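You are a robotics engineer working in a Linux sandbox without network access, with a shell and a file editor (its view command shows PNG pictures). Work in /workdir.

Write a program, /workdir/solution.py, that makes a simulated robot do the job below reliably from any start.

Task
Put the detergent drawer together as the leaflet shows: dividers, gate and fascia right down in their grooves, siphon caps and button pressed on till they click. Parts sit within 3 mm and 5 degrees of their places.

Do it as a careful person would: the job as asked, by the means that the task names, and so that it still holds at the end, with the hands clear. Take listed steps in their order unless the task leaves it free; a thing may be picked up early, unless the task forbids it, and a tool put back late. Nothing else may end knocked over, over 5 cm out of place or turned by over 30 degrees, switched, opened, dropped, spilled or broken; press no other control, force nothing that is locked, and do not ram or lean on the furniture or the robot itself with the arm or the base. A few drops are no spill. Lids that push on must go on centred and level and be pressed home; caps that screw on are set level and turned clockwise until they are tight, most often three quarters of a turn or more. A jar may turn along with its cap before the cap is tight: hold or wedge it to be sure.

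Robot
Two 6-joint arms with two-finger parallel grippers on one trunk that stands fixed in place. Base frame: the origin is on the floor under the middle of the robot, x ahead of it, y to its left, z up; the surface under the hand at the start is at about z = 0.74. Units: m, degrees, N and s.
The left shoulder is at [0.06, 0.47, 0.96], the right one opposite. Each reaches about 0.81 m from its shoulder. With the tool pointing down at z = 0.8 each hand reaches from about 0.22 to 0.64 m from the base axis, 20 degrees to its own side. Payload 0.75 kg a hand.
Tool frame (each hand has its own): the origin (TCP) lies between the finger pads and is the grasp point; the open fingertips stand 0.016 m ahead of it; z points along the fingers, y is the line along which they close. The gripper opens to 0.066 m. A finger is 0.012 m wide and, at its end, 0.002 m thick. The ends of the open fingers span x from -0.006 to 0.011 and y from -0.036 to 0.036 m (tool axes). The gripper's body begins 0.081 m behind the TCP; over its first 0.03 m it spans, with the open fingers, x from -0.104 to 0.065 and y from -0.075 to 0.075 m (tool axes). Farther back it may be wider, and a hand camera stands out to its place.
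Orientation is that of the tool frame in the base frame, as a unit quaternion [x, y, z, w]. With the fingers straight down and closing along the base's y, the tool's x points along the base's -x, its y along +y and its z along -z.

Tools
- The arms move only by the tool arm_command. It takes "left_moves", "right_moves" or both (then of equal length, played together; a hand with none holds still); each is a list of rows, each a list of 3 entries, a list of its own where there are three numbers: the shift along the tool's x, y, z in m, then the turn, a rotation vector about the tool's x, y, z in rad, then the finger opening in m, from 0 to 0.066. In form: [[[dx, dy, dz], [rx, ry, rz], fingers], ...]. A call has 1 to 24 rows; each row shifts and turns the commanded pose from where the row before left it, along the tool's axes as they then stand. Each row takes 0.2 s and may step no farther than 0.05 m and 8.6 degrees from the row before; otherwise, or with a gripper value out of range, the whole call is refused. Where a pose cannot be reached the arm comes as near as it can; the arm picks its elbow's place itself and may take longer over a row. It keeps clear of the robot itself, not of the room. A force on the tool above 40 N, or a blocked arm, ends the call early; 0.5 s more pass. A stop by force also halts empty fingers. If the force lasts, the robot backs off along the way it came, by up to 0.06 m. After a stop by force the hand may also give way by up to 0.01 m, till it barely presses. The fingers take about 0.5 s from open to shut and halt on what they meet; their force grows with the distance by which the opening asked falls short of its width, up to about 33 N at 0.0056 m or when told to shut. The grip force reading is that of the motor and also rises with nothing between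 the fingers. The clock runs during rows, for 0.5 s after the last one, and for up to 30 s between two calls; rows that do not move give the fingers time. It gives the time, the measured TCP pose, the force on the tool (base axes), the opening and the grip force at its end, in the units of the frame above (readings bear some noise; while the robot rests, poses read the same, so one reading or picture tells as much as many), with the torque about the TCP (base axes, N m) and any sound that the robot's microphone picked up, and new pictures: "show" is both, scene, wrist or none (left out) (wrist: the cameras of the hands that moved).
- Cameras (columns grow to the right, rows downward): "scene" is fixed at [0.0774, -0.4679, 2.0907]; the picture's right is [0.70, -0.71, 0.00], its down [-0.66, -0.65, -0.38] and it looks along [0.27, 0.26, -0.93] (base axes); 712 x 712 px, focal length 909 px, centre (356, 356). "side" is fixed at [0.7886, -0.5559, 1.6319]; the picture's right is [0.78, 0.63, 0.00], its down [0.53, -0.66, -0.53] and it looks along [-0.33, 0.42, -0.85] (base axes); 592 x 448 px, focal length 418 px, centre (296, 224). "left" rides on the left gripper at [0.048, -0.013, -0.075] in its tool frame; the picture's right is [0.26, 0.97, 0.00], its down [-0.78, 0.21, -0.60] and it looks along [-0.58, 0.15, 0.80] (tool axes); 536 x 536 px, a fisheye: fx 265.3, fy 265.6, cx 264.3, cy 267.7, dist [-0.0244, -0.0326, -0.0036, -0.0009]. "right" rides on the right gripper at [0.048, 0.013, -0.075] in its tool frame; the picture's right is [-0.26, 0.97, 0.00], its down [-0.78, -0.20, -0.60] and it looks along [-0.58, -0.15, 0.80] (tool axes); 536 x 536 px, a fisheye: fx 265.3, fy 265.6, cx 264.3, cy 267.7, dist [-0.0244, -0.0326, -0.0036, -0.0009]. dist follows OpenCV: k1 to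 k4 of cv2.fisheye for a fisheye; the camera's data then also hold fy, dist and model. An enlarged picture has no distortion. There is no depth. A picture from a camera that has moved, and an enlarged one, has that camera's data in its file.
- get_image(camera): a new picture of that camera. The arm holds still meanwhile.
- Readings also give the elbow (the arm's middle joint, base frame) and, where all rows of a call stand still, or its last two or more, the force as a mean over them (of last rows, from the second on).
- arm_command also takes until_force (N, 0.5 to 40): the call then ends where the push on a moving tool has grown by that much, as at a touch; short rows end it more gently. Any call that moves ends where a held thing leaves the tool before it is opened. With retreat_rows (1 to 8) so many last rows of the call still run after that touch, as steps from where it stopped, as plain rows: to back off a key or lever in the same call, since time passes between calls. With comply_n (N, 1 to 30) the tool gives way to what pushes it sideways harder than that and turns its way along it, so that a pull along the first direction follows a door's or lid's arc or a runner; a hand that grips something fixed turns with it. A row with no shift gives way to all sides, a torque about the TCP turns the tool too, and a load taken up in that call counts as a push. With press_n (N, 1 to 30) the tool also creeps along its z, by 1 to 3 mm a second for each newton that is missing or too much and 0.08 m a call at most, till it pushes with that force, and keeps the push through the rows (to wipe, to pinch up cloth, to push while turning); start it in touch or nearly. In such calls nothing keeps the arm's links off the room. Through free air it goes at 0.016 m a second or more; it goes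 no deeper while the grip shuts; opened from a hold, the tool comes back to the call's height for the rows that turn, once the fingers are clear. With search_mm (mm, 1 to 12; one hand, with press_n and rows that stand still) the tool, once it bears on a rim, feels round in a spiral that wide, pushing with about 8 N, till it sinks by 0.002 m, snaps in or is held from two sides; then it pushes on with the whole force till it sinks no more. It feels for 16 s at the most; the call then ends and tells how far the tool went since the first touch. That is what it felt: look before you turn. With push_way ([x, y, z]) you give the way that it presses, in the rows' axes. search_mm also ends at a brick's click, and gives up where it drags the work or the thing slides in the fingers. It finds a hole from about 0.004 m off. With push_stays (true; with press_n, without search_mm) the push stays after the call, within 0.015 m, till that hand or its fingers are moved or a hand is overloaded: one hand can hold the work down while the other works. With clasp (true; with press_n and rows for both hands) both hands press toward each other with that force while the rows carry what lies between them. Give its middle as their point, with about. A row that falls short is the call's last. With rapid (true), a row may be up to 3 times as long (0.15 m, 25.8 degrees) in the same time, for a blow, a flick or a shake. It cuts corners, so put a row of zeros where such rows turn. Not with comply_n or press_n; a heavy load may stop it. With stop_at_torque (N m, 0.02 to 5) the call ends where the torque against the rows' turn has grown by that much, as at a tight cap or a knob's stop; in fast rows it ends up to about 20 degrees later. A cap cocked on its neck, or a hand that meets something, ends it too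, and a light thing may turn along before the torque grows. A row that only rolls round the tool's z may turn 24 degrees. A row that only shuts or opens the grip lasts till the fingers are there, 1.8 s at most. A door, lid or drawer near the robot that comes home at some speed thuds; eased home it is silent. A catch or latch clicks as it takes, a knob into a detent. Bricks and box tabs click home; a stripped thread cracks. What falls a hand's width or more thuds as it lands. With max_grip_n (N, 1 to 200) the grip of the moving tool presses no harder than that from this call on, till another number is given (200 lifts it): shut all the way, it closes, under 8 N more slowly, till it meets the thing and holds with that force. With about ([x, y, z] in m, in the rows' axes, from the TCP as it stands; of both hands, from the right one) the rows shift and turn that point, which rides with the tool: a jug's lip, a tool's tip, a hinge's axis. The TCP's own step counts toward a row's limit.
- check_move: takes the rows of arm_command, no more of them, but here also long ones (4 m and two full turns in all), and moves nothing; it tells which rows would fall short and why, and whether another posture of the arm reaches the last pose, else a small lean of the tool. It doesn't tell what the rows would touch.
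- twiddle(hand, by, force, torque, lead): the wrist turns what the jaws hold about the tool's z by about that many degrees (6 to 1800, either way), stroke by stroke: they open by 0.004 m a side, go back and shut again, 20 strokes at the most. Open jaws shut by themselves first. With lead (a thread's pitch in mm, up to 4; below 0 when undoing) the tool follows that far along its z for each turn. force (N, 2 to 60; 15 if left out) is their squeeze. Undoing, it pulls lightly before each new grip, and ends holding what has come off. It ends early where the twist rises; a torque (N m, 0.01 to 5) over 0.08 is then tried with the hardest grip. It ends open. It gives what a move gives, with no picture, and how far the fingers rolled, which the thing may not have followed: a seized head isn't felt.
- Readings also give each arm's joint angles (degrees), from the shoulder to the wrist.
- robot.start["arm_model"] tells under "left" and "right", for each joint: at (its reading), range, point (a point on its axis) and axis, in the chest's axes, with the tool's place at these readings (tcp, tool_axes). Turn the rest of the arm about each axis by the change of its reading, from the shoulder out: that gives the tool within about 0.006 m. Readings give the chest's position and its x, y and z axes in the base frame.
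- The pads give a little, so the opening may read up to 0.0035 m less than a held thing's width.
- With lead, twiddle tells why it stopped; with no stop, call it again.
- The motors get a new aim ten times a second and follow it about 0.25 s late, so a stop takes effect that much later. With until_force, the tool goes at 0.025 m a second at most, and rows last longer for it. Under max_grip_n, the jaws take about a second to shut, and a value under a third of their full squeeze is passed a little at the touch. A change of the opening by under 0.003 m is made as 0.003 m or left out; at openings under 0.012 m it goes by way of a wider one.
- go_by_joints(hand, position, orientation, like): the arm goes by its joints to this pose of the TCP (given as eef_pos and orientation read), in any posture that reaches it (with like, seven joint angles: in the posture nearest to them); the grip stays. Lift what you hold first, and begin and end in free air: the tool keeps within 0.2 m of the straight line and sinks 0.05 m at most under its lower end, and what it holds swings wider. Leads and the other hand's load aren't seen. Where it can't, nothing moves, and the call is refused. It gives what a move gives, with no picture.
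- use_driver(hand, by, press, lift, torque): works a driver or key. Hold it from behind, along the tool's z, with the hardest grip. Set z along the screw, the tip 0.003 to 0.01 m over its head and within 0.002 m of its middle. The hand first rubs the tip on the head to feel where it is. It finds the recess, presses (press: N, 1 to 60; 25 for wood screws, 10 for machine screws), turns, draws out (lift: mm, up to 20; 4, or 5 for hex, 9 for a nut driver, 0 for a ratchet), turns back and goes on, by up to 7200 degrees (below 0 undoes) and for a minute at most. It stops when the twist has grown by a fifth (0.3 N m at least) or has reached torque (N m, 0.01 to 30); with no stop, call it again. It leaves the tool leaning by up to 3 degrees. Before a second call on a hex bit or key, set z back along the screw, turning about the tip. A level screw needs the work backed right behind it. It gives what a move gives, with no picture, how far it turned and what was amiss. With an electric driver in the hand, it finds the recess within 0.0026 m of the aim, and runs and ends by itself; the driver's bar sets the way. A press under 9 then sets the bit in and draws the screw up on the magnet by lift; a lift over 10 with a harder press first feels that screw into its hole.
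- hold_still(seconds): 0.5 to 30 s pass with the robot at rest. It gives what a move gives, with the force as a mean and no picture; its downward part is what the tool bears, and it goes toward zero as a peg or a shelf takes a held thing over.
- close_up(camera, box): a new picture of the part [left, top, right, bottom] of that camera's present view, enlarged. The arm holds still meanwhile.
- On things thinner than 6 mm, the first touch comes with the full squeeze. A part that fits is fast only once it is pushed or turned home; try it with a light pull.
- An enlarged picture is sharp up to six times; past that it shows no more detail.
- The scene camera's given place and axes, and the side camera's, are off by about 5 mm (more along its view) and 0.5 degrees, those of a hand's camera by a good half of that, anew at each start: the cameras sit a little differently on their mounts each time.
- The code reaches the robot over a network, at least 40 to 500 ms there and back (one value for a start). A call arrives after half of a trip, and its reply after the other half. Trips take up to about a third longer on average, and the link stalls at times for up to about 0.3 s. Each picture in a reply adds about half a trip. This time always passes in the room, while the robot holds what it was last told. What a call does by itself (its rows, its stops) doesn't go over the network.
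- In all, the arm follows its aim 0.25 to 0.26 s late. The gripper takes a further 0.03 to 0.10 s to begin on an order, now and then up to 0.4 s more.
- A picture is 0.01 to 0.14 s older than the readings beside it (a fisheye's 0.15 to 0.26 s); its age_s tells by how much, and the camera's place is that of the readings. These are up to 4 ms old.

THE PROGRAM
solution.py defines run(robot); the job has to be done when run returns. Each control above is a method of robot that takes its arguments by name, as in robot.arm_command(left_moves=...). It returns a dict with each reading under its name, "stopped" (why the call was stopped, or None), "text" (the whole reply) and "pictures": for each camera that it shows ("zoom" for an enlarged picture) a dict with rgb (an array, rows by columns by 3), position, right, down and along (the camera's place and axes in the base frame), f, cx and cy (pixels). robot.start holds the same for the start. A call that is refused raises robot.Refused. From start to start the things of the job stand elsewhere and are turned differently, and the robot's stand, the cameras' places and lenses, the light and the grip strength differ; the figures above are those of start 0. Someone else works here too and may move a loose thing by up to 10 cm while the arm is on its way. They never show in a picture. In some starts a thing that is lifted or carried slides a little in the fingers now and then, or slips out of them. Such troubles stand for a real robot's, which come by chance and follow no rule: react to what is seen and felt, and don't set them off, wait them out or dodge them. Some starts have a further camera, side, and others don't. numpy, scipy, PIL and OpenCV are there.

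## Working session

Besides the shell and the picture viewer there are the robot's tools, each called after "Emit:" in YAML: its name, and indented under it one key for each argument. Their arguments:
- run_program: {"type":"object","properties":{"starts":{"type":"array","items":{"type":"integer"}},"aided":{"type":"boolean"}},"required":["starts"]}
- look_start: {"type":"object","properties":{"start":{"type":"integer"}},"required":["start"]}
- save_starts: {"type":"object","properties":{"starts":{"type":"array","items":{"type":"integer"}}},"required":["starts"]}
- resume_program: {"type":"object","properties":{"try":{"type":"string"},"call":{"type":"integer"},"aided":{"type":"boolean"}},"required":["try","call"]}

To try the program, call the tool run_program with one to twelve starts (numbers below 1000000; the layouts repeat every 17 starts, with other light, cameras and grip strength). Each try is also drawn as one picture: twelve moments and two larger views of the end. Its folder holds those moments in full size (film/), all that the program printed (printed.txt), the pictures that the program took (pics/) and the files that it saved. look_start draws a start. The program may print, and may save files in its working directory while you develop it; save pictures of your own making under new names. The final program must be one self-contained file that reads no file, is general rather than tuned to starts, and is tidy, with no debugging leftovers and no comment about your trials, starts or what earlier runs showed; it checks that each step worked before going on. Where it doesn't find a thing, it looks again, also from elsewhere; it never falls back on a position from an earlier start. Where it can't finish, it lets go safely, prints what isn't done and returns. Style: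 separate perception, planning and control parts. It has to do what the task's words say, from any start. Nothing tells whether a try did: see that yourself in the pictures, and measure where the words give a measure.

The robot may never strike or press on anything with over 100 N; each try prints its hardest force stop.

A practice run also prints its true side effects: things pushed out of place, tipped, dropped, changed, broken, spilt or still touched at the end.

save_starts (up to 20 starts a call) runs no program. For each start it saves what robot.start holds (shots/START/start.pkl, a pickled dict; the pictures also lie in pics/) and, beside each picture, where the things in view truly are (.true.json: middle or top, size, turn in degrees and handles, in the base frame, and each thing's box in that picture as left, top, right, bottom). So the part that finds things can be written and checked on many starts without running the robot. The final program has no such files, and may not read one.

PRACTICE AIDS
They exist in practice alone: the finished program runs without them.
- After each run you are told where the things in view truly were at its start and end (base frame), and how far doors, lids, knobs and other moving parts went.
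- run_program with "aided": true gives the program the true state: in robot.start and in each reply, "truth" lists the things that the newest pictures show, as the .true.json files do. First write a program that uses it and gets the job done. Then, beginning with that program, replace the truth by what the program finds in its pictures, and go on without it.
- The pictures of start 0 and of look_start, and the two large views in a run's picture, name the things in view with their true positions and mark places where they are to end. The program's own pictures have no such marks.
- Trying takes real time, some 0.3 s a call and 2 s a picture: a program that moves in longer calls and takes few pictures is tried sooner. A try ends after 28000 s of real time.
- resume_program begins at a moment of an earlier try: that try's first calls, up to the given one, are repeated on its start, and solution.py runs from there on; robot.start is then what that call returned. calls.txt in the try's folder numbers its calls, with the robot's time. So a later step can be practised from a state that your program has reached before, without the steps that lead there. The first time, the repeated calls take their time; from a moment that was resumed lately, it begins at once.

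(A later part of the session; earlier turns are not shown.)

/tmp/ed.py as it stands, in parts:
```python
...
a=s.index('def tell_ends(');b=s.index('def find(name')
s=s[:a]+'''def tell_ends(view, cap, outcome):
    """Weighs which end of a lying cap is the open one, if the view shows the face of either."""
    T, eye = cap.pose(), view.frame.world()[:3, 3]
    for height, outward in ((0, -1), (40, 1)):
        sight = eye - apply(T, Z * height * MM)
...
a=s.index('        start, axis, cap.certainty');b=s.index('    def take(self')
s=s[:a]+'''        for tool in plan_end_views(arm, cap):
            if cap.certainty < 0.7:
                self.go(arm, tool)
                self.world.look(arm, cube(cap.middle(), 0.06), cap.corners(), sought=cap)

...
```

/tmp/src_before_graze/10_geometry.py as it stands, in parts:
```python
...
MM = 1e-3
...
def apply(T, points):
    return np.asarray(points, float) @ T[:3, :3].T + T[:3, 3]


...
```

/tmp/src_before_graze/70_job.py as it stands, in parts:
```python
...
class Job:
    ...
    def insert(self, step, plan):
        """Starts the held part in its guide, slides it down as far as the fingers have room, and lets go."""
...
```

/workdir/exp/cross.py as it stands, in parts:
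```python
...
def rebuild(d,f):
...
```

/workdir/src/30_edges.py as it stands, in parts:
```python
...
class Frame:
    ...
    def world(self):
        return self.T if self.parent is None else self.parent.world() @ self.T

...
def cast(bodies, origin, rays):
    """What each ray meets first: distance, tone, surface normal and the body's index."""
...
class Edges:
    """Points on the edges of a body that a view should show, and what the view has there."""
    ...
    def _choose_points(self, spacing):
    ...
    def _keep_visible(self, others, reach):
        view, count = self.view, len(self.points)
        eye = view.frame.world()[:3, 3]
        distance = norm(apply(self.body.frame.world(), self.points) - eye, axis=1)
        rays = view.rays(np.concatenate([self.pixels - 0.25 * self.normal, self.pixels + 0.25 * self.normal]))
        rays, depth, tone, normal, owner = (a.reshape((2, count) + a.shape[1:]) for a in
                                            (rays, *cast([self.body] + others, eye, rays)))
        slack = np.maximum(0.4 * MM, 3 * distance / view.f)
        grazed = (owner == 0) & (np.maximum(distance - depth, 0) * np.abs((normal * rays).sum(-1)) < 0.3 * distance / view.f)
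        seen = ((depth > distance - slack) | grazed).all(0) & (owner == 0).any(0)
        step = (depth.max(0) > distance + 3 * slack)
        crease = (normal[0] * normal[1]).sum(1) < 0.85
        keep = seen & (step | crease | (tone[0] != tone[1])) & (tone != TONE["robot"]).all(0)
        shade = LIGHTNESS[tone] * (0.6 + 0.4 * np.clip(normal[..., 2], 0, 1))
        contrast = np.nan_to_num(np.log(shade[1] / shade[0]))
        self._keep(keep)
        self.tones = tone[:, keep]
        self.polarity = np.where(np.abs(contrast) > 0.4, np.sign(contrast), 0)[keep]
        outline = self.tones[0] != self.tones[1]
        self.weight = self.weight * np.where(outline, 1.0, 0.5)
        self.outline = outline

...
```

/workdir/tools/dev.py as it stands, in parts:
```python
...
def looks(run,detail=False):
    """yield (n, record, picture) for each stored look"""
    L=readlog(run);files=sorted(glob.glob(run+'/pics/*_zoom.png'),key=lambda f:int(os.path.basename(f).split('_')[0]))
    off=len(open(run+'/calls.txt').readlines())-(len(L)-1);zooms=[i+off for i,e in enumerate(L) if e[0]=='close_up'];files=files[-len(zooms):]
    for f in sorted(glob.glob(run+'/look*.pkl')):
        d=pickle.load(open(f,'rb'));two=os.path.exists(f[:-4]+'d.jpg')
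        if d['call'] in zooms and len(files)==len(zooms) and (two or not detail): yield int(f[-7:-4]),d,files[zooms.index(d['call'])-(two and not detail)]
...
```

```bash
cd /workdir; cat > exp/dbg1.py <<'E'
import sys,re;sys.path.insert(0,'tools');sys.path.insert(0,'exp')
from cross import *
np.set_printoptions(precision=2,suppress=True,linewidth=200)
for n,d,f in looks('runs/037_start52'):
    if n!=141: continue
    tool,v,th,D=rebuild(d,f);t=[t for t in th if t.name=='button'][0]
    e=Edges.__new__(Edges);e.view,e.body=v,t;e._choose_points(7)
    eye=v.frame.world()[:3,3];count=len(e.points)
    distance=norm(apply(t.frame.world(),e.points)-eye,axis=1)
    rays=v.rays(np.concatenate([e.pixels-.25*e.normal,e.pixels+.25*e.normal]))
    dep,tone,nor,own=(a.reshape((2,count)+a.shape[1:]) for a in cast([t]+[b for b in th if b is not t]+v.blockers,eye,rays))
    print('px mm',distance.mean()/v.f/MM)
    for i in range(count): print(e.points[i]/MM,e.pixels[i].round(),(dep[:,i]-distance[i])/MM,tone[:,i],own[:,i],(nor[0,i]*nor[1,i]).sum().round(2))
E
python3 exp/dbg1.py
```

```text
px mm 0.4431861867664458
[-8.   -9.   15.79] [261. 326.] [-2.75  2.31] [4 6] [0 9] 0.0
[-8.   -9.   19.21] [260. 320.] [-2.62  2.26] [4 6] [0 9] 0.0
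[-8.   -9.   22.45] [258. 314.] [-2.36  2.2 ] [4 6] [0 9] 0.0
[-8.   -7.09 14.  ] [263. 332.] [ 5.09 -2.77] [6 4] [9 0] 0.0
[-8.   -3.35 14.  ] [264. 339.] [10.68 -2.68] [6 4] [9 0] 0.0
[-8.    0.29 14.  ] [266. 345.] [16.41 -2.59] [6 4] [9 0] 0.0
[-8.    3.84 14.  ] [267. 352.] [22.32 -2.5 ] [6 4] [9 0] 0.0
[-8.   7.3 14. ] [268. 358.] [28.44 -2.42] [6 4] [9 0] 0.0
[ 7.73 10.   16.67] [231. 369.] [33.44 -0.29] [6 4] [9 0] 0.71
[ 7.73 10.   21.66] [227. 362.] [32.25 -0.27] [6 4] [9 0] 0.71
[ 7.73 -7.08 25.  ] [220. 323.] [-0.26  4.79] [4 6] [0 9] -0.0
[ 7.73 -3.33 25.  ] [221. 330.] [-0.25 10.09] [4 6] [0 9] -0.0
[ 7.73  0.31 25.  ] [222. 337.] [-0.24 15.5 ] [4 6] [0 9] -0.0
[ 7.73  3.86 25.  ] [222. 344.] [-0.23 21.03] [4 6] [0 9] -0.0
[ 7.73  7.31 25.  ] [223. 351.] [-0.22 26.73] [4 6] [0 9] -0.0
[-4.52 10.73 13.  ] [262. 369.] [ 7.92 -0.24] [4 4] [0 0] 0.97
[-1.55 10.73 13.  ] [255. 370.] [ 7.94 -0.24] [4 4] [0 0] 0.97
[ 1.45 10.73 13.  ] [248. 372.] [ 7.96 -0.24] [4 4] [0 0] 0.97
[ 4.48 10.73 13.  ] [241. 374.] [35.74 -0.25] [6 4] [9 0] 0.97
[ -4.52 -10.    25.73] [247. 308.] [-0.19  0.75] [4 6] [0 9] -0.26
[ -1.55 -10.    25.73] [240. 310.] [-0.19  0.75] [4 6] [0 9] -0.26
[  1.45 -10.    25.73] [233. 312.] [-0.19  0.75] [4 6] [0 9] -0.26
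[  4.48 -10.    25.73] [226. 314.] [-0.2   0.74] [4 6] [0 9] -0.26
[-4.   -6.    4.29] [259. 351.] [-25.85 -25.88] [4 4] [0 0] 1.0
[-4.   -6.    9.53] [257. 344.] [-22.43 -22.44] [4 4] [0 0] 1.0
[-2.68 -6.   12.  ] [253. 341.] [-20.18 -20.02] [4 4] [0 0] 1.0
[-0.02 -6.   12.  ] [247. 342.] [-20.23 -20.06] [4 4] [0 0] 1.0
[ 2.65 -6.   12.  ] [241. 344.] [-20.28 -20.11] [4 4] [0 0] 1.0
[4.   6.   4.29] [246. 376.] [28.19 -0.04] [6 4] [9 0] 1.0
[4.   6.   9.54] [243. 370.] [-8.1  -8.17] [4 4] [0 0] 1.0
[ 4.   -3.93 12.  ] [239. 348.] [-19.29 -19.25] [4 4] [0 0] 1.0
[ 4.    0.12 12.  ] [240. 355.] [-16.5  -16.49] [4 4] [0 0] 1.0
[ 4.    4.07 12.  ] [241. 363.] [-10.91 -10.91] [4 4] [0 0] 1.0
[-4.   -3.93 12.  ] [256. 343.] [-19.15 -19.13] [4 4] [0 0] 1.0
[-4.    0.13 12.  ] [257. 351.] [-16.38 -16.37] [4 4] [0 0] 1.0
[-4.    4.07 12.  ] [259. 358.] [-10.82 -10.83] [4 4] [0 0] 1.0
[-4.   -3.93  1.5 ] [261. 358.] [-23.44 -23.45] [4 4] [0 0] 1.0
[-4.    0.12  1.5 ] [262. 365.] [-17.63 -17.63] [4 4] [0 0] 1.0
[-4.    4.06  1.5 ] [264. 372.] [24.76 -1.63] [6 4] [9 0] 0.0
[-4.   6.   4.3] [263. 372.] [0.02 1.58] [4 4] [0 0] -0.0
[-4.    6.    9.54] [261. 365.] [-8.05 -8.09] [4 4] [0 0] 1.0
[-2.68  6.   12.  ] [256. 362.] [-7.83 -8.06] [4 4] [0 0] 1.0
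[-0.02  6.   12.  ] [250. 364.] [-7.84 -8.08] [4 4] [0 0] 1.0
[ 2.65  6.   12.  ] [244. 365.] [-7.87 -8.1 ] [4 4] [0 0] 1.0
[-2.02  6.    1.5 ] [260. 376.] [28.73 -0.16] [6 4] [9 0] 1.0
[1.98 6.   1.5 ] [252. 379.] [28.82 -0.16] [6 4] [9 0] 1.0
[-4.8  -5.89 26.  ] [249. 315.] [-0.02 -0.74] [4 4] [0 0] 1.0
[-4.8  -1.76 26.  ] [251. 322.] [-0.02 -0.72] [4 4] [0 0] 1.0
[-4.8   2.24 26.  ] [252. 330.] [-0.02 -0.7 ] [4 4] [0 0] 1.0
[-4.8   6.11 26.  ] [254. 338.] [-0.02 -0.68] [4 4] [0 0] 1.0
[-3.62  8.   26.  ] [251. 342.] [-0.08 -0.09] [4 4] [0 0] -0.0
[-1.24  8.   26.  ] [245. 344.] [-0.08 -0.09] [4 4] [0 0] -0.0
[ 1.16  8.   26.  ] [239. 346.] [-0.08 -0.09] [4 4] [0 0] -0.0
[ 3.58  8.   26.  ] [233. 348.] [-0.08 -0.09] [4 4] [0 0] -0.0
[-3.22 -8.   26.5 ] [244. 311.] [-0.1   0.88] [4 4] [0 0] 1.0
[-0.04 -8.   26.5 ] [237. 313.] [-0.11  0.88] [4 4] [0 0] 1.0
[ 3.18 -8.   26.5 ] [229. 316.] [-0.11  0.88] [4 4] [0 0] 1.0
[ 4.8  -5.89 26.5 ] [226. 321.] [-0.03  0.8 ] [4 4] [0 0] 1.0
[ 4.8  -1.76 26.5 ] [227. 328.] [-0.03  0.78] [4 4] [0 0] 1.0
[ 4.8   2.23 26.5 ] [228. 336.] [-0.03  0.76] [4 4] [0 0] 1.0
[ 4.8   6.11 26.5 ] [229. 344.] [-0.03  0.74] [4 4] [0 0] 1.0
[-4.8  -5.89 26.5 ] [249. 314.] [0.74 0.02] [4 4] [0 0] 1.0
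[-4.8  -1.76 26.5 ] [250. 321.] [0.72 0.02] [4 4] [0 0] 1.0
[-4.8   2.24 26.5 ] [252. 329.] [0.7  0.02] [4 4] [0 0] 1.0
[-4.8   6.11 26.5 ] [253. 337.] [0.69 0.02] [4 4] [0 0] 1.0
[-3.62  8.   26.5 ] [251. 342.] [0.09 0.08] [4 4] [0 0] -0.0
[-1.24  8.   26.5 ] [245. 343.] [0.09 0.08] [4 4] [0 0] -0.0
[ 1.16  8.   26.5 ] [239. 345.] [0.09 0.08] [4 4] [0 0] -0.0
[ 3.58  8.   26.5 ] [232. 347.] [0.09 0.08] [4 4] [0 0] -0.0
```

```bash
cd /workdir; sed -i 's/    e=Edges.__new__/    t.loosen(1.5,2,.7,2);o=fit([v],[t],[t.frame],th,.003,.0008);g=o.groups[0];print(np.c_[g.points\/MM,g.pixels,g.support()]);print()\n    e=Edges.__new__/' exp/dbg1.py; python3 exp/dbg1.py | head -56
```

```text
[[ -8.    -9.    15.79 260.35 325.83   0.95]
 [ -8.    -9.    19.21 258.61 319.74   0.93]
 [ -8.    -7.09  14.   261.95 332.1    0.95]
 [ -8.    -3.35  14.   263.42 338.56   0.9 ]
 [ -8.     0.29  14.   264.88 345.02   0.94]
 [ -8.     3.84  14.   266.35 351.47   0.83]
 [  7.73  10.    16.67 230.76 369.77   0.91]
 [  7.73  10.    21.66 226.69 362.25   0.89]
 [ -4.52  10.73  13.   261.65 368.29   0.01]
 [ -1.55  10.73  13.   254.79 370.26   0.09]
 [  1.45  10.73  13.   247.93 372.23   0.11]
 [  4.48  10.73  13.   241.06 374.2    0.86]
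 [ -4.52 -10.    25.73 246.3  308.06   0.71]
 [ -1.55 -10.    25.73 239.28 310.36   0.6 ]
 [  1.45 -10.    25.73 232.25 312.66   0.71]
 [  4.48 -10.    25.73 225.22 314.97   0.35]
 [  4.     6.     4.29 246.01 376.49   0.9 ]
 [ -4.     4.06   1.5  263.32 371.87   0.82]
 [ -4.     6.     4.3  262.8  371.71   0.  ]
 [ -2.02   6.     1.5  259.92 376.39   0.88]
 [  1.98   6.     1.5  251.7  378.71   0.78]
 [ -3.62   8.    26.   250.79 342.34   0.  ]
 [ -1.23   8.    26.   244.72 344.19   0.  ]
 [  1.17   8.    26.   238.64 346.04   0.  ]
 [  3.58   8.    26.   232.57 347.9    0.  ]
 [ -3.62   8.    26.5  250.46 341.41   0.  ]
 [ -1.23   8.    26.5  244.36 343.27   0.  ]
 [  1.17   8.    26.5  238.26 345.14   0.  ]
 [  3.58   8.    26.5  232.15 347.01   0.  ]]

px mm 0.44429578428127947
[-8.   -9.   15.79] [260. 326.] [-3.29  1.89] [4 6] [0 9] -0.02
[-8.   -9.   19.21] [259. 320.] [-3.13  1.83] [4 6] [0 9] -0.02
[-8.   -9.   22.45] [257. 314.] [-2.44  1.78] [4 6] [0 9] -0.02
[-8.   -7.09 14.  ] [262. 332.] [ 4.66 -3.31] [6 4] [9 0] -0.02
[-8.   -3.35 14.  ] [263. 339.] [10.23 -3.2 ] [6 4] [9 0] -0.02
[-8.    0.29 14.  ] [265. 345.] [15.94 -3.09] [6 4] [9 0] -0.02
[-8.    3.84 14.  ] [266. 351.] [21.82 -2.99] [6 4] [9 0] -0.02
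[-8.   7.3 14. ] [268. 358.] [27.91 -2.71] [6 4] [9 0] 0.24
[ 8.   -7.08 24.  ] [219. 326.] [-1.78  4.82] [4 6] [0 9] 0.01
[ 8.   -3.33 24.  ] [220. 333.] [-1.73 10.16] [4 6] [0 9] 0.01
[ 8.    0.31 24.  ] [221. 340.] [-1.69 15.61] [4 6] [0 9] 0.01
[ 8.    3.86 24.  ] [222. 346.] [-1.65 21.19] [4 6] [0 9] 0.01
[ 8.    7.31 24.  ] [223. 353.] [-1.61 26.95] [4 6] [0 9] 0.01
[ 7.73 10.   16.67] [231. 370.] [33.46 -0.29] [6 4] [9 0] 0.72
[ 7.73 10.   21.66] [227. 362.] [32.26 -0.26] [6 4] [9 0] 0.72
[-4.52 10.73 13.  ] [262. 368.] [ 7.87 -0.24] [4 4] [0 0] 0.97
[-1.55 10.73 13.  ] [255. 370.] [ 7.89 -0.24] [4 4] [0 0] 0.97
[ 1.45 10.73 13.  ] [248. 372.] [ 7.91 -0.24] [4 4] [0 0] 0.97
[ 4.48 10.73 13.  ] [241. 374.] [35.65 -0.24] [6 4] [9 0] 0.97
[ -4.52 -10.    25.73] [246. 308.] [-0.19  0.42] [4 6] [0 9] -0.26
[ -1.55 -10.    25.73] [239. 310.] [-0.2   0.49] [4 6] [0 9] -0.26
[  1.45 -10.    25.73] [232. 313.] [-0.2   0.56] [4 6] [0 9] -0.26
[  4.48 -10.    25.73] [225. 315.] [-0.2   0.63] [4 6] [0 9] -0.26
[-4.   -6.    4.29] [258. 351.] [-25.74 -25.75] [4 4] [0 0] 1.0
[-4.   -6.    9.53] [256. 344.] [-22.46 -22.47] [4 4] [0 0] 1.0
```

```bash
cd /workdir; sed -i 's/< 0.3 \* distance \/ view.f)/< 0.6 * distance \/ view.f)/' src/30_edges.py; cat src/50_planning.py; python3 exp/entries.py 03 | cut -c1-260
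```

```text
# ======================================================================================
# Planning
# ======================================================================================

class Relief:
    """How high things stand over each spot of the table."""

    LOW, SHAPE = np.array([-0.1, -0.9]), (1100, 1700)

    def __init__(self, bodies):
        self.bodies, self.height = bodies, np.full(self.SHAPE, TABLE, np.float32)
        for body in bodies:
            for solid in body.solids:
                self._add(solid, body.frame.world())
        self._grown = {}

    def _add(self, solid, T):
        corners = (apply(T, solid.corners)[:, :2] - self.LOW) / MM
        low = np.clip(np.floor(corners.min(0)), 0, self.SHAPE).astype(int)
        high = np.clip(np.ceil(corners.max(0)) + 1, 0, self.SHAPE).astype(int)
        spots = np.moveaxis(np.mgrid[low[0]:high[0], low[1]:high[1]], 0, -1) * MM + self.LOW
        normals = solid.normals @ T[:3, :3].T
        room = solid.offsets + normals @ T[:3, 3] - spots @ normals[:, :2].T
        slope = np.where(np.abs(normals[:, 2]) < 1e-6, 1e-6, normals[:, 2])
        top, bottom = (room / slope)[..., slope > 0].min(-1), (room / slope)[..., slope < 0].max(-1)
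        patch = self.height[low[0]:high[0], low[1]:high[1]]
        patch[:] = np.where(top >= bottom, np.maximum(patch, top), patch)

    def under(self, points, margin):
        """The greatest height within so many millimetres of each point."""
        if margin not in self._grown:
            disc = cv2.getStructuringElement(cv2.MORPH_ELLIPSE, (2 * margin + 1,) * 2)
            self._grown[margin] = cv2.dilate(self.height, disc)
        cells = np.clip(np.rint((points[..., :2] - self.LOW) / MM).astype(int), 0, np.array(self.SHAPE) - 1)
        return self._grown[margin][cells[..., 0], cells[..., 1]]

    def overlap(self, poses, points, margin):
        """For each pose, how far these points of it must rise to be clear."""
        placed = points @ np.swapaxes(poses[:, :3, :3], 1, 2) + poses[:, None, :3, 3]
        return (self.under(placed, margin) - placed[..., 2]).max(1)

    def rise(self, tools, openings, margin):
        """For each tool pose, how far the gripper must rise to be clear, by a margin in millimetres."""
        gaps = np.broadcast_to(openings, len(tools))[:, None, None] / 2 * FINGER_SIDES[:, None] * Y
        return np.maximum(self.overlap(tools, FINGER_POINTS + gaps, margin), self.hand_rise(tools, margin))

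    def hand_rise(self, tools, margin):
        """The same for the gripper's body alone, which is less surely placed than its fingers."""
        return self.overlap(tools, HAND_POINTS, 7 + min(3 * margin, 13)) + (1 + min(2 * margin, 15)) * MM


MARGINS = (1, 2, 4)
LEAST_SLACK = 4.5
ROOM_TO_LEAVE = 0.010


def lean(tools):
    return np.degrees(np.arccos(np.clip(-tools[..., 2, 2], -1, 1)))


def trunk_clearance(arm, tools):
    """How far the hand stays from the bar in front of the trunk and from its arm's own foot."""
    x, y, z = np.moveaxis(tools[:, :3, :3] @ HAND_CORNERS.T + tools[:, :3, 3:], 1, 0)
    radius = np.hypot(x - arm.kinematics.shoulder[0], y - arm.kinematics.shoulder[1])
    return np.minimum(np.maximum(x - 0.185, z - 0.85), np.maximum(radius - 0.11, z - 0.95)).min(1)


def reach_quality(arm, tools):
    """From 0 for poses that the arm takes with ease, down to -inf for those out of its reach.

    Poses at which something has gone wrong before count as harder.
    """
    poses = tools.reshape(-1, 4, 4)
    quality = np.full(len(poses), -np.inf)
    slack = arm.kinematics.slack(arm.calibration.rough_joints_for(poses))
    rows = np.flatnonzero(slack > LEAST_SLACK)
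    poses = poses[rows]
    clearance = trunk_clearance(arm, poses)
    poses[:, 2, 3] += 0.05
    slack = np.minimum(slack[rows], arm.kinematics.slack(arm.calibration.rough_joints_for(poses)))
    strain = 3 * ((1 - ramp(slack, 8, 22)) ** 2 + 1 - ramp(slack, LEAST_SLACK, 8) + (1 - ramp(clearance, 0, 0.03)) ** 2)
    for snag in arm.snags:
        alike = (poses[:, :3, :3] * snag[:3, :3]).sum((1, 2)) > 1 + 2 * np.cos(np.radians(12))
        strain += 1.5 * (alike & (norm(poses[:, :3, 3] - snag[:3, 3], axis=1) < 0.05))
    quality[rows] = np.where((slack > LEAST_SLACK) & (clearance > 0), -strain, -np.inf)
    return quality.reshape(tools.shape[:-2]) - (lean(tools) / 50) ** 2


def level_enough(tools, most=62):
    return (lean(tools) < most) & (np.abs(tools[..., 2, 1]) < 0.62)


def taking_quality(tools, grips, around, with_it):
    """How freely the gripper gets to these grips; around is the relief without the thing."""
    quality = np.full(len(tools), -np.inf)
    rows = np.flatnonzero(level_enough(tools))
    for margin in MARGINS:
        if len(rows):
            wide = grips.widths[rows] + grips.rooms[rows]
            rise = np.maximum(with_it.rise(tools[rows], wide, margin), around.rise(tools[rows], grips.widths[rows], margin))
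            rows = rows[rise < 0.0007]
            quality[rows] = -2.0 / margin
    return quality - grips.penalties - 4 * np.abs(tools[:, 2, 1])


def leaving_quality(tools, widths, around, limit, most_lean=62):
    """How freely the gripper can let go at these poses or at most limit above them, and how far above."""
    quality, height = np.full(len(tools), -np.inf), np.zeros(len(tools))
    rows = np.flatnonzero(level_enough(tools, most_lean))
    for margin in MARGINS:
        if len(rows):
            rise = np.max([around.rise(tools[rows], widths[rows] + room, margin) for room in (0, ROOM_TO_LEAVE)], 0)
            rows, rise = rows[rise < limit], np.maximum(rise[rise < limit], 0)
            value = -2.0 / margin - 1.5 * rise / limit
            better = value > quality[rows]
            quality[rows[better]], height[rows[better]] = value[better], rise[better]
    return quality, height


def sight_quality(arm, name, grips):
    """How well the hand's camera sees the foot of a thing held so; the fascia hides its channels from the front."""
    kind = KINDS[name]
    foot = kind.corners[kind.corners[:, 2] < kind.corners[:, 2].min() + 0.007]
    points = (foot - grips.poses[:, None, :3, 3]) @ grips.poses[:, :3, :3]
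    eye, axis = arm.camera.nominal[:3, 3], arm.camera.nominal[:3, 2]
    rays = unit(points - eye)
    ahead = np.cross(rays, FINGERTIP + 0.005 * X - eye)[..., 1] < 0
    angle = np.where(ahead, np.degrees(np.arccos(rays @ axis)), 90).min(1)
    hidden = (name == "fascia") * (placed(grips.poses, eye[None])[:, 0, 0] < -0.006)
    return np.where(grips.seats, -4 * ramp(angle, 35, 60) - 6 * hidden, -np.inf)


class Choice:
    """The grips with which an arm can take a thing, or the one with which it holds it."""

    def __init__(self, arm, thing, grips, quality):
        self.arm, self.thing, self.grips, self.quality = arm, thing, grips, quality

    def tools(self, goal):
        """The tool's poses for each of the thing's turns at the goal (rows) and each grip."""
        return (goal @ self.thing.kind.twins)[:, None] @ self.grips.poses

    def leaving(self, goal, relief, limit):
        tools = self.tools(goal)
        widths = np.tile(self.grips.widths, len(tools))
        found = leaving_quality(tools.reshape(-1, 4, 4), widths, relief, limit, 78 if self.thing.held else 62)
        return [values.reshape(tools.shape[:2]) for values in found]


def choices_for(arms, things, bodies):
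    """All ways to come by one of these things; one that is in a hand already leaves no other."""
    for arm in arms:
        if arm.holds in things:
            grip = gather([(inverse(arm.holds.frame.T), arm.width + 0.001, 0.0, 0.0, arm.holds.may_seat)])
            return [Choice(arm, arm.holds, grip, np.zeros(1))]
    found, with_it = [], Relief(bodies)
    for thing in things:
        grips = GRIPS[thing.name]
        tools = thing.pose() @ grips.poses
        free = taking_quality(tools, grips, Relief([body for body in bodies if body is not thing]), with_it)
        for arm in arms:
            quality = (free + reach_quality(arm, tools)).reshape(thing.kind.turns, -1)
            usable = np.flatnonzero(quality.max(0) > -np.inf)
            rows = quality.argmax(0)[usable] * quality.shape[1] + usable
            if len(rows) and (not arm.holds or arm.holds.name == thing.name):
                found.append(Choice(arm, thing, grips[rows], quality.ravel()[rows]))
    return found


class Plan:
    """Which arm takes a thing with which grip, and where the thing is to go."""

    def __init__(self, quality, choice, index, goal):
        self.quality, self.arm, self.thing, self.goal = quality, choice.arm, choice.thing, goal
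        self.grip, self.width, self.room, _, self.seats = choice.grips[index].columns


def plan_move(choices, goal, relief, limit, by_sight=True):
    """The best way to bring one of the things to a pose, or to let it go at most limit above; or None."""
    best = None
    for choice in choices:
        quality = choice.quality + choice.leaving(goal, relief, limit)[0] + reach_quality(choice.arm, choice.tools(goal))
        if by_sight:
            quality += sight_quality(choice.arm, choice.thing.name, choice.grips)
        twin, index = np.unravel_index(quality.argmax(), quality.shape)
        if quality.max() > (best.quality if best else -np.inf):
            best = Plan(quality.max(), choice, index, goal @ choice.thing.kind.twins[twin])
    return best


def pressing_tools(arm, tops, yaws):
    """Poses that put the shut fingertips on these points, leaning away from the shoulder, and their quality."""
    outward = unit((tops - arm.kinematics.shoulder) * (1, 1, 0))
    tilts = np.radians([0, 6, 12, 18, 25, 35])
    leans = Rotation.from_rotvec((np.cross(outward, Z)[:, None] * tilts[:, None]).reshape(-1, 3)).as_matrix()
    turns = (leans[:, None] @ np.array([rot(Z, yaw) @ DOWN for yaw in yaws])).reshape(len(tops), -1, 3, 3)
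    tools = np.tile(np.eye(4), turns.shape[:2] + (1, 1))
    tools[..., :3, :3], tools[..., :3, 3] = turns, tops[:, None] - turns @ FINGERTIP
    return tools, reach_quality(arm, tools) - (lean(tools) / 12) ** 2


def plan_press(arms, thing, relief):
    """The arm and the tool's pose that best press on a thing's top; on a plate the fingertips lie across it."""
    best, top = (-np.inf, None, None), apply(thing.pose(), thing.kind.top)
    across = thing.pose()[:3, 1] * (thing.name not in ("cap", "button"))
    for arm in arms:
        tools, quality = (a[0] for a in pressing_tools(arm, top[None] + 0.003 * Z, ALL_ROUND))
        quality -= 300 * np.maximum(relief.rise(tools, 0, 3), 0) + np.abs(tools[:, 2, 1])
        quality -= 0.1 * np.abs(arm.kinematics.solve(tools) - arm.q).sum(1)
        quality += 2 * np.abs(tools[:, :3, 0] @ across)
        if quality.max() > best[0]:
            best = quality.max(), arm, tools[quality.argmax()]
    if not best[1]:
        raise Trouble("the %s is out of reach" % thing.name)
    return best[1:]


def plan_way(arm, goal, relief):
    """Joint postures that take the tool, and what it holds, up, across and down to a pose."""
    def postures(a, b):
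        count = int(np.abs((b - a) / np.radians([6, 5, 6, 7, 7, 7.5])).max()) + 1
        return [a + (b - a) * (k + 1) / count for k in range(count)]

    def upright(a, b):
        count = int(abs(b[2, 3] - a[2, 3]) / 0.02) + 1
        return [arm.calibration.joints_for(between(a, b, (k + 1) / count)) for k in range(count)]

    start, best = arm.tool(), (-np.inf, None)
    lowest = min(start[2, 3], goal[2, 3])
    for height in np.arange(lowest, max(TABLE + 0.3, lowest + 0.01), 0.02):
        first, last = (shifted(T, Z * max(height - T[2, 3], 0)) for T in (start, goal))
        across = postures(arm.calibration.joints_for(first), arm.calibration.joints_for(last))
        tools = np.array([first] + [arm.calibration.true_pose(q) for q in across])
        tools = np.array([between(a, b, share) for a, b in zip(tools, tools[1:]) for share in (0, 0.5)] + [last])
        rise = relief.rise(tools, arm.opening, 14)
        if arm.holds:
            rise = np.maximum(rise, relief.overlap(tools @ arm.holds.frame.T, arm.holds.kind.skin, 14))
        way = upright(start, first) * int(height > start[2, 3]) + across + upright(last, goal) * int(height > goal[2, 3])
        best = max(best, (-rise.max() - 10 * (not arm.can_follow(way)), way), key=lambda offer: offer[0])
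        if best[0] > 0.025:
            break
    return best[1]
034_start1    T: the right arm was stopped: stopped in row 1 (right hand): the force on the tool passed its limit at 40 N (the readings are from after the stop); the commanded pose is now the measured one 236 475s
034_start1    T: the cap is nowhere to be seen 301 605s
034_start1    T: the cap is nowhere to be seen 369 735s
034_start1    T: the cap is nowhere to be seen 437 864s
034_start1    T: the cap is nowhere to be seen 500 990s
034_start14 long divider OK 8.7,1.0 8.5,1.1 | 7.1,0.8 7.7,-1.1 | 8.0,0.1 9.3,2.1 43.5,43.4
034_start14    T: the button is not where it was 379 765s
034_start14 button OK -0.8,-0.8 -0.6,-0.6 | 5.0,5.0 8.0,8.0
034_start14    T: SVD did not converge 478 943s
034_start14    T: SVD did not converge 492 966s
034_start14    T: SVD did not converge 511 992s
034_start14    T: SVD did not converge 530 1018s
034_start14 fascia FAIL 8.7,-3.8 | 6.9,-0.6 9.0,0.4 | 10.3,0.1 12.4,0.2 | 10.2,0.8 11.6,0.9 -15.9,-29.3 -8.0,-16.8 -4.8,-12.5 10.2,-0.1 13.3,-0.5 -18.0,-33.1 -5.8,-15.5 -2.6,-9.4 -1.1,-10.2 -3.8,-11.3 7.3,-0.8 10.2,-0.4
034_start14    T: the fascia does not enter its guide 725 1344s
034_start2 gate FAIL 3.7,-1.3 | 0.2,-5.2 | 6.3,1.4 6.0,0.8 | 1.7,-3.3 | 0.5,-4.7 | 4.0,-1.1
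034_start2    T: the gate does not enter its guide 206 388s
034_start2 gate OK 4.3,-0.8 5.3,0.4 | 0.2,-4.9 | 7.8,3.4 42.2,41.8
034_start3 long divider OK -1.2,-7.7 8.0,1.2 9.4,1.5 | 9.1,3.1 42.6,43.4
034_start3    T: the drawer is not where it was 163 344s
034_start3 gate FAIL 3.4,-1.4
034_start3    T: the drawer is not where it was 186 390s
034_start3    T: the drawer is not where it was 203 424s
034_start3    T: SVD did not converge 220 460s
034_start3    T: the fingers do not get to the cap 326 678s
034_start3    T: the fingers do not get to the cap 374 781s
034_start3 button OK -1.2,-1.2 3.5,3.5 6.7,6.7
034_start3    T: the left arm cannot go that way 588 1207s
034_start3 fascia OK -0.8,-9.4 8.1,-0.1 11.3,3.0 46.5,48.6
034_start4 long divider OK 6.9,1.2 7.5,1.3 | 12.2,6.5 42.4,43.3
034_start4 short divider FAIL -0.1,-5.6 | 0.8,-5.3 | 6.6,0.8 7.3,1.2 | 5.7,-0.8 6.8,0.1 | -0.5,-6.1 | 5.6,-0.5 5.6,-0.3
034_start4    T: the short divider does not enter its guide 165 290s
034_start4 short divider FAIL  |  | -1.1,-6.7 | 1.6,-8.9 | -1.5,-8.1 | 1.4,-4.0
034_start4    T: the left arm was stopped: stopped in row 5 (left hand): the held thing left the tool; the commanded pose is now the measured one 248 438s
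034_start4 short divider FAIL -0.4,-5.8 | -0.6,-5.9 | 0.0,-7.2 | -0.6,-6.2 | -0.8,-6.4 | -0.9,-6.7
034_start4    T: the short divider does not enter its guide 348 610s
034_start4    T: there is no way to get the short divider to its place 364 624s
034_start4    T: there is no way to get the short divider to its place 373 624s
034_start6 short divider OK 3.2,-0.9 3.4,-0.6 | -0.0,-5.1 | 5.1,0.6 5.0,0.8 | 5.3,1.7 42.5,42.3
034_start6    T: the left arm cannot go that way 131 260s
034_start6    T: the left arm cannot go that way 142 272s
034_start6    T: the left arm cannot go that way 157 287s
034_start6    T: the left arm cannot go that way 172 303s
034_start6    T: the left arm cannot go that way 183 315s
034_start7 long divider OK 6.8,1.5 7.8,1.5 39.0,15.4
034_start7 gate FAIL 4.2,-0.7 4.9,-0.2 | 1.5,-3.5 | 4.9,0.3 5.9,1.2
034_start7    T: the drawer is not where it was 176 317s
034_start7 gate OK 4.8,-0.0 6.4,1.5 41.5,41.8
034_start7    T: the cap is not where it was 238 441s
034_start7    T: the button is not where it was 413 734s
034_start7 button FAIL -0.5,-0.5 -0.5,-0.5 | 0.9,0.9 0.9,0.9 | -0.9,-0.9 -0.9,-0.9 | -0.6,-0.6 -0.7,-0.7 | 0.7,0.7 0.8,0.8 | -0.8,-0.8 -0.8,-0.8
034_start7    T: the button does not enter its guide 550 912s
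034_start7 button OK -0.8,-0.8 -0.7,-0.7 | 5.6,5.6 9.8,9.8
034_start9    T: the fingers missed the long divider 32 63s
034_start9 long divider OK 7.8,1.3 7.6,1.7 20.2,0.3 -18.0,-46.0 -7.6,-14.4 -3.4,-9.9 7.3,1.4 7.2,1.7 18.7,0.8 | 8.5,3.3 43.3,44.1
034_start9    T: the cap is not where it was 274 535s
035_start1 short divider OK 5.8,1.4 5.2,0.7 6.5,1.9 42.5,42.9
035_start1    T: the right arm cannot go that way 301 581s
035_start1    T: the right arm cannot go that way 318 617s
035_start1    T: the button is not where it was 362 696s
035_start1    T: the button is not where it was 385 737s
035_start10 long divider OK 0.2,-12.6 -4.4,-10.6 9.1,2.8 41.7,40.9
035_start10 short divider OK 5.3,0.1 5.1,-0.2 4.6,-0.6 4.8,-0.6 | 5.0,-0.2 6.3,1.4 6.0,1.1 5.8,0.7 | 5.9,1.1 6.9,1.7 43.7,42.7
035_start11 long divider OK -0.8,-7.2 9.6,2.7 43.3,43.6
035_start11 short divider OK 6.3,1.5 9.3,4.7 43.7,43.5
035_start11 short divider OK 5.6,0.9 5.1,-0.1 5.9,0.3 6.2,0.4 | 6.9,2.2 42.9,42.9
035_start12 long divider OK -1.3,-8.7 -3.1,-9.5 10.3,3.2 42.5,42.4
035_start13    T: the cap has moved 253 561s
035_start13 button OK -0.0,-0.0 -0.0,-0.0 | -0.9,-0.9 -0.8,-0.8 | -0.1,-0.1 -0.8,-0.8 | -0.8,-0.8 -0.8,-0.8 | 6.2,6.2 8.8,8.8
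035_start14 short divider OK 5.7,1.1 5.5,0.8 5.3,0.3 5.0,-0.2 | 3.2,-1.4 5.0,0.4 5.2,0.5 4.7,-0.2 | 3.0,-1.6 3.4,-1.6 3.4,-1.7 | 7.7,3.1 32.2,32.3
035_start14 cover OK -0.5,-0.8 2.9,2.8 3.9,3.9
035_start15 gate OK -1.1,-6.1 -0.5,-4.6 -0.6,-4.6 | -1.4,-5.1 -1.7,-7.0 -3.1,-7.1 5.8,1.5 40.9,40.0
035_start15 fascia FAIL 8.8,-0.2 10.8,-0.1 13.0,0.1 18.4,1.8 30.9,-4.5 | 7.8,-2.4 9.2,-1.6 11.8,-1.5 15.2,-0.3 | 5.2,-3.1 6.9,-2.8 10.7,-3.0 15.5,-3.2 | 6.3,-2.7 7.4,-2.7 9.4,-2.9 14.6,-3.0
035_start15    T: the drawer is not where it was 555 910s
035_start15    T: there is no way to get the fascia to its place 565 917s
035_start15    T: there is no way to get the fascia to its place 579 917s
035_start15    T: there is no way to get the fascia to its place 593 917s
035_start15    T: there is no way to get the fascia to its place 602 917s
035_start15    T: there is no room to lay down the fascia 611 917s
035_start15    T: there is no room to lay down the fascia 620 917s
035_start15    T: there is no room to lay down the fascia 634 917s
035_start16 cap OK 1.0,1.0 6.2,6.2 14.6,14.6
035_start16    T: the right arm cannot go that way 346 661s
035_start16    T: the button is not right down 417 784s
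035_start16    T: the button is not right down 485 912s
035_start16    T: the button is not right down 554 1042s
035_start16    T: the button is not right down 623 1173s
035_start4 long divider OK 1.7,-10.7 -5.5,-10.1 10.8,5.7 42.0,40.3
035_start4 gate OK -1.2,-5.6 5.7,0.6 5.4,0.6 5.8,1.1 5.8,1.1 | 5.0,0.8 6.8,1.9 42.7,42.9
036_start34 long divider OK 8.6,2.4 40.9,4.3 | 9.8,4.1 41.0,46.7
036_start34 short divider OK 3.4,-1.3 3.7,-1.4 5.6,0.6 5.8,0.6 | 5.2,0.3 5.8,0.8 6.5,1.6 44.3,41.5
036_start34 short divider OK -1.1,-5.7 4.1,-0.2 4.1,-0.0 3.8,-0.4 4.5,0.2 | 7.1,1.6 41.7,40.7
036_start36 short divider OK -0.1,-4.8 5.2,0.4 5.1,0.8 4.9,1.1 4.9,0.6 | -0.4,-5.0 5.6,1.7 43.0,43.1
036_start36 gate OK 4.7,1.1 4.7,1.1 4.9,1.4 5.6,1.5 | 7.4,3.0 44.4,44.0
036_start36    T: the left arm cannot go that way 454 856s
036_start37 long divider OK 8.8,1.2 10.1,2.0 43.4,43.4
036_start37 short divider OK 5.0,0.7 5.7,1.4 5.2,1.0 4.9,0.2 | 6.6,2.6 43.0,43.5
036_start37 gate OK 5.0,0.4 5.9,1.4 5.6,0.8 5.0,-0.1 | 8.1,3.9 43.2,43.2
036_start37    T: the right arm was stopped: out of reach 203 434s
036_start37    T: the right arm was stopped: out of reach 224 484s
036_start37 fascia OK -1.1,-3.8 | 12.5,5.0 46.5,46.8
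036_start39 long divider OK -1.4,-12.2 -1.9,-11.1 -1.9,-11.2 -0.3,-13.3 0.2,-13.1 -0.5,-12.1 -2.3,-9.7 36.0,-33.5 -32.9,-6.9 -2.4,-1.8 -3.7,-7.8 7.7,3.2 | -1.0,-5.3 -2.5,-7.4 9.3,3.6 | 0.1,1.8 -3.8,9.0 -2.1,8.6 -1.6,8.9 | -1.5,18.1 -1.5,18.6 -1.5,19.0 | 8.5,0.
036_start39 short divider OK 6.0,1.3 6.6,1.7 44.1,43.7
036_start39 short divider OK 5.0,0.3 4.5,-0.4 4.5,-0.6 5.2,-0.0 | -0.9,-5.5 4.5,-0.3 4.0,-1.0 4.1,-1.1 4.7,-0.5 | 5.4,0.7 6.0,1.1 5.7,0.6 5.4,0.1 | 6.3,1.3 6.3,1.2 6.0,0.6 7.3,1.8 34.2,34.7
036_start39 gate OK 5.6,1.0 6.2,1.5 9.6,4.7 43.7,43.4
036_start39    T: the left arm was stopped: stopped in row 6 (left hand): the held thing left the tool; the commanded pose is now the measured one 575 975s
036_start40 short divider OK 4.4,-0.4 5.2,0.2 4.7,-0.6 4.3,-1.1 | 5.3,0.3 6.2,1.0 7.0,1.6 40.9,40.7
036_start40    T: there is no way to get the short divider to its place 99 164s
036_start40    T: there is no way to get the short divider to its place 109 179s
036_start40    T: there is no way to get the short divider to its place 122 179s
036_start40    T: there is no way to get the short divider to its place 135 179s
036_start40    T: there is no way to get the short divider to its place 142 179s
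036_start42 long divider OK -0.6,-6.3 10.5,3.6 44.2,42.9
036_start42 short divider OK 5.0,0.4 7.0,2.3 42.8,43.0
036_start49 short divider OK -0.6,-5.2 5.4,0.8 5.2,0.4 4.7,-0.1 4.5,-0.8 | 10.2,5.6 40.0,39.9
036_start49 cover OK -1.4,-1.1 1.6,2.9 3.4,3.6
036_start50 short divider OK 4.4,-0.3 4.9,0.2 4.8,-0.1 4.7,-0.4 | 6.2,1.1 7.1,1.8 42.3,42.6
036_start50 gate OK 6.0,1.4 4.9,1.4 4.9,0.4 4.9,-0.3 | 4.7,0.5 6.0,1.1 5.3,0.5 4.9,-0.1 | 6.2,1.4 6.5,1.6 42.7,42.9
036_start50    T: the right arm was stopped: stopped in row 7 (right hand): the force on the tool passed its limit at 40 N (the readings are from after the stop); the commanded pose is now the measured one 241 499s
036_start50    T: there is no way to get the button to its place 464 947s
036_start50    T: there is no way to get the button to its place 476 961s
036_start50    T: there is no way to get the button to its place 490 961s
036_start50    T: there is no way to get the button to its place 504 961s
036_start50    T: there is no way to get the button to its place 513 961s
037_start52 short divider OK -1.3,-6.2 -2.7,-7.3 5.1,0.3 4.4,-0.3 4.7,-0.3 4.8,-0.7 | 5.9,1.3 5.5,1.0 5.2,0.3 4.8,-0.2 | 0.0,-4.7 -2.5,-6.8 5.9,1.5 6.0,1.4 5.4,0.3 4.8,-0.6 | 7.5,2.8 41.8,42.1
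037_start52 short divider OK 5.8,1.2 5.1,0.7 5.3,0.1 5.3,0.1 | 5.4,0.8 5.9,1.1 5.5,0.6 5.5,-0.2 | 6.2,2.6 43.6,43.3
037_start52 gate OK 1.8,-1.3 1.3,-2.3 | 2.4,-2.3 2.2,-2.0 | 6.7,2.1 41.8,42.3
037_start52    T: the button is not where it was 434 924s
037_start52    T: the button is not where it was 450 964s
037_start52    T: the button is not where it was 474 1017s
037_start52 button OK 0.7,0.7 0.1,0.1 | 1.1,1.1 0.8,0.8 | -0.2,-0.2 -0.1,-0.1 | 0.5,0.5 0.4,0.4 | 2.7,2.7 5.6,5.6
037_start55 long divider FAIL -1.4,-5.0 -4.6,-9.1 -0.0,3.9 -0.4,5.8 -0.2,8.0 -0.4,9.4 | -0.2,-6.5 -0.1,-4.4 | -0.1,-7.2 -0.1,-5.3 | -1.3,-7.8 0.0,-6.1 0.0,-5.0 | -0.3,-6.5 -4.5,-10.4 0.2,-4.6 0.0,-4.2 | -0.6,-5.4 -0.1,-5.3 0.0,-4.2 | -0.4,-6.1 0.2,-5.9 -0.1,-5
037_start55    T: the long divider does not enter its guide 151 230s
037_start55 long divider FAIL 0.4,3.5 0.4,6.2 0.3,11.7 0.1,20.8 | 0.3,0.6 0.4,8.7 0.4,13.1 5.0,17.1 -1.6,47.0 | 1.8,2.7 | -1.2,4.7 2.4,8.5 2.2,35.9 | -1.5,-4.2 | 4.2,-3.0 3.2,-1.7 3.3,-2.0 | 
037_start55    T: the drawer is not where it was 308 473s
037_start55    T: there is no way to get the long divider to its place 324 481s
037_start55    T: there is no way to get the long divider to its place 338 481s
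037_start55    T: there is no way to get the long divider to its place 347 481s
037_start55    T: there is no room to lay down the long divider 356 481s
037_start55    T: there is no room to lay down the long divider 365 481s
037_start55    T: there is no room to lay down the long divider 379 481s
037_start57 short divider OK 5.0,0.3 5.6,0.9 5.2,0.2 4.6,-0.5 | 4.7,-0.4 5.4,0.3 4.7,-0.6 4.4,-1.0 | 1.9,-3.2 1.9,-3.1 | 5.9,1.6 39.8,39.8
037_start57 short divider OK 5.3,1.3 5.6,1.9 44.1,43.6
037_start57 gate OK 4.1,-0.5 4.6,-0.0 4.5,-0.4 4.3,-0.1 | 4.7,0.3 5.2,0.7 5.3,0.7 5.6,0.9 | 4.8,0.4 4.7,0.7 5.1,0.8 6.0,1.0 | 0.6,-3.8 0.8,-4.2 | 2.1,-2.6 3.3,-1.2 4.1,-0.4 4.6,0.1 | 1.8,-3.1 2.6,-2.6 2.7,-2.7 | -1.4,-6.0 -2.6,-7.0 6.3,2.1 43.6,43.4
037_start58 short divider OK 3.5,-1.1 4.5,-0.3 4.3,-0.7 4.2,-0.8 | 4.9,0.5 5.4,1.1 6.1,1.6 43.1,43.1
037_start58 gate OK 5.3,1.3 5.1,0.6 4.5,-0.5 3.8,-0.7 | 7.4,3.3 42.3,42.4
037_start58    T: the fingers do not get to the button 462 878s
037_start58 button OK -0.9,-0.9 -1.7,-1.7 -4.6,-4.6 -1.9,-1.9 -4.2,-4.2 -1.6,-1.6 1.5,1.5 10.5,10.5
037_start58 fascia OK 13.3,5.2 | 12.9,5.9 | -0.2,-0.6 -0.2,-0.3 | 0.5,-0.5 0.4,-0.0 | -1.0,1.4 -0.9,2.0 | 13.7,3.2 46.3,43.7
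037_start61 long divider OK -1.0,-11.7 -3.4,-10.1 10.2,4.6 41.8,40.6
037_start62 gate OK 3.0,-2.2 3.4,-1.9 3.5,-1.9 | 5.3,-0.3 6.1,0.2 6.1,0.1 6.1,-0.0 | 5.7,0.8 6.7,1.5 6.4,0.6 6.1,0.5 | -0.4,-5.9 0.3,-5.1 | 6.8,1.6 39.0,39.8
037_start62 cap FAIL -0.2,-0.2 -0.1,-0.1 | -0.1,-0.1 -0.1,-0.1 | -0.2,-0.2 -0.2,-0.2 | 0.1,0.1 0.1,0.1 | -1.2,-1.2 -0.1,-0.1 -0.1,-0.1 | -0.1,-0.1 -0.1,-0.1 | -1.3,-1.3 -0.3,-0.3 -0.2,-0.2 | 0.2,0.2 0.3,0.3
037_start62    T: the cap does not enter its guide 411 739s
037_start62 cap FAIL -0.4,-0.4 -0.2,-0.2 | -0.3,-0.3 -0.3,-0.3 | -0.3,-0.3 -0.2,-0.2 | -0.2,-0.2 -0.1,-0.1 | -0.2,-0.2 0.1,0.1 | -0.1,-0.1 -0.2,-0.2 | -0.1,-0.1 0.0,0.0 | 0.0,0.0 0.0,0.0
037_start62    T: the cap does not enter its guide 597 1029s
037_start62 cap FAIL 0.0,0.0 0.1,0.1 | -0.1,-0.1 0.1,0.1 | -0.2,-0.2 -0.2,-0.2 | -0.1,-0.1 0.0,0.0 | -0.2,-0.2 -0.0,-0.0 | -0.2,-0.2 -0.0,-0.0 | -0.2,-0.2 -0.2,-0.2 | 0.1,0.1 0.1,0.1
037_start62    T: the cap does not enter its guide 779 1295s
037_start62 cap FAIL 0.1,0.1 0.2,0.2 | 0.1,0.1 0.0,0.0 | -0.1,-0.1 0.0,0.0 | 0.2,0.2 0.1,0.1 | 0.2,0.2 0.1,0.1 | 0.2,0.2 0.2,0.2 | -1.3,-1.3 -0.1,-0.1 -0.0,-0.0 | 0.2,0.2 0.2,0.2
037_start62    T: the cap does not enter its guide 958 1563s
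037_start62 cap FAIL 0.1,0.1 0.2,0.2 | 0.1,0.1 0.2,0.2 | 0.1,0.1 0.2,0.2 | 0.3,0.3 0.3,0.3 | 0.3,0.3 0.3,0.3 | 0.1,0.1 0.2,0.2 | 0.0,0.0 0.1,0.1 | -0.4,-0.4 -0.3,-0.3
037_start62    T: the cap does not enter its guide 1139 1848s
037_start67    T: the fingers missed the short divider 82 182s
037_start67    T: the fascia is not right down 515 1048s
037_start67    T: the fascia is not right down 570 1139s
{'long divider': [34, 26, 32], 'short divider': [63, 44, 60], 'gate': [32, 19, 29], 'cap': [60, 55, 55], 'cover': [27, 27, 27], 'button': [27, 22, 26], 'fascia': [25, 21, 23]}
```

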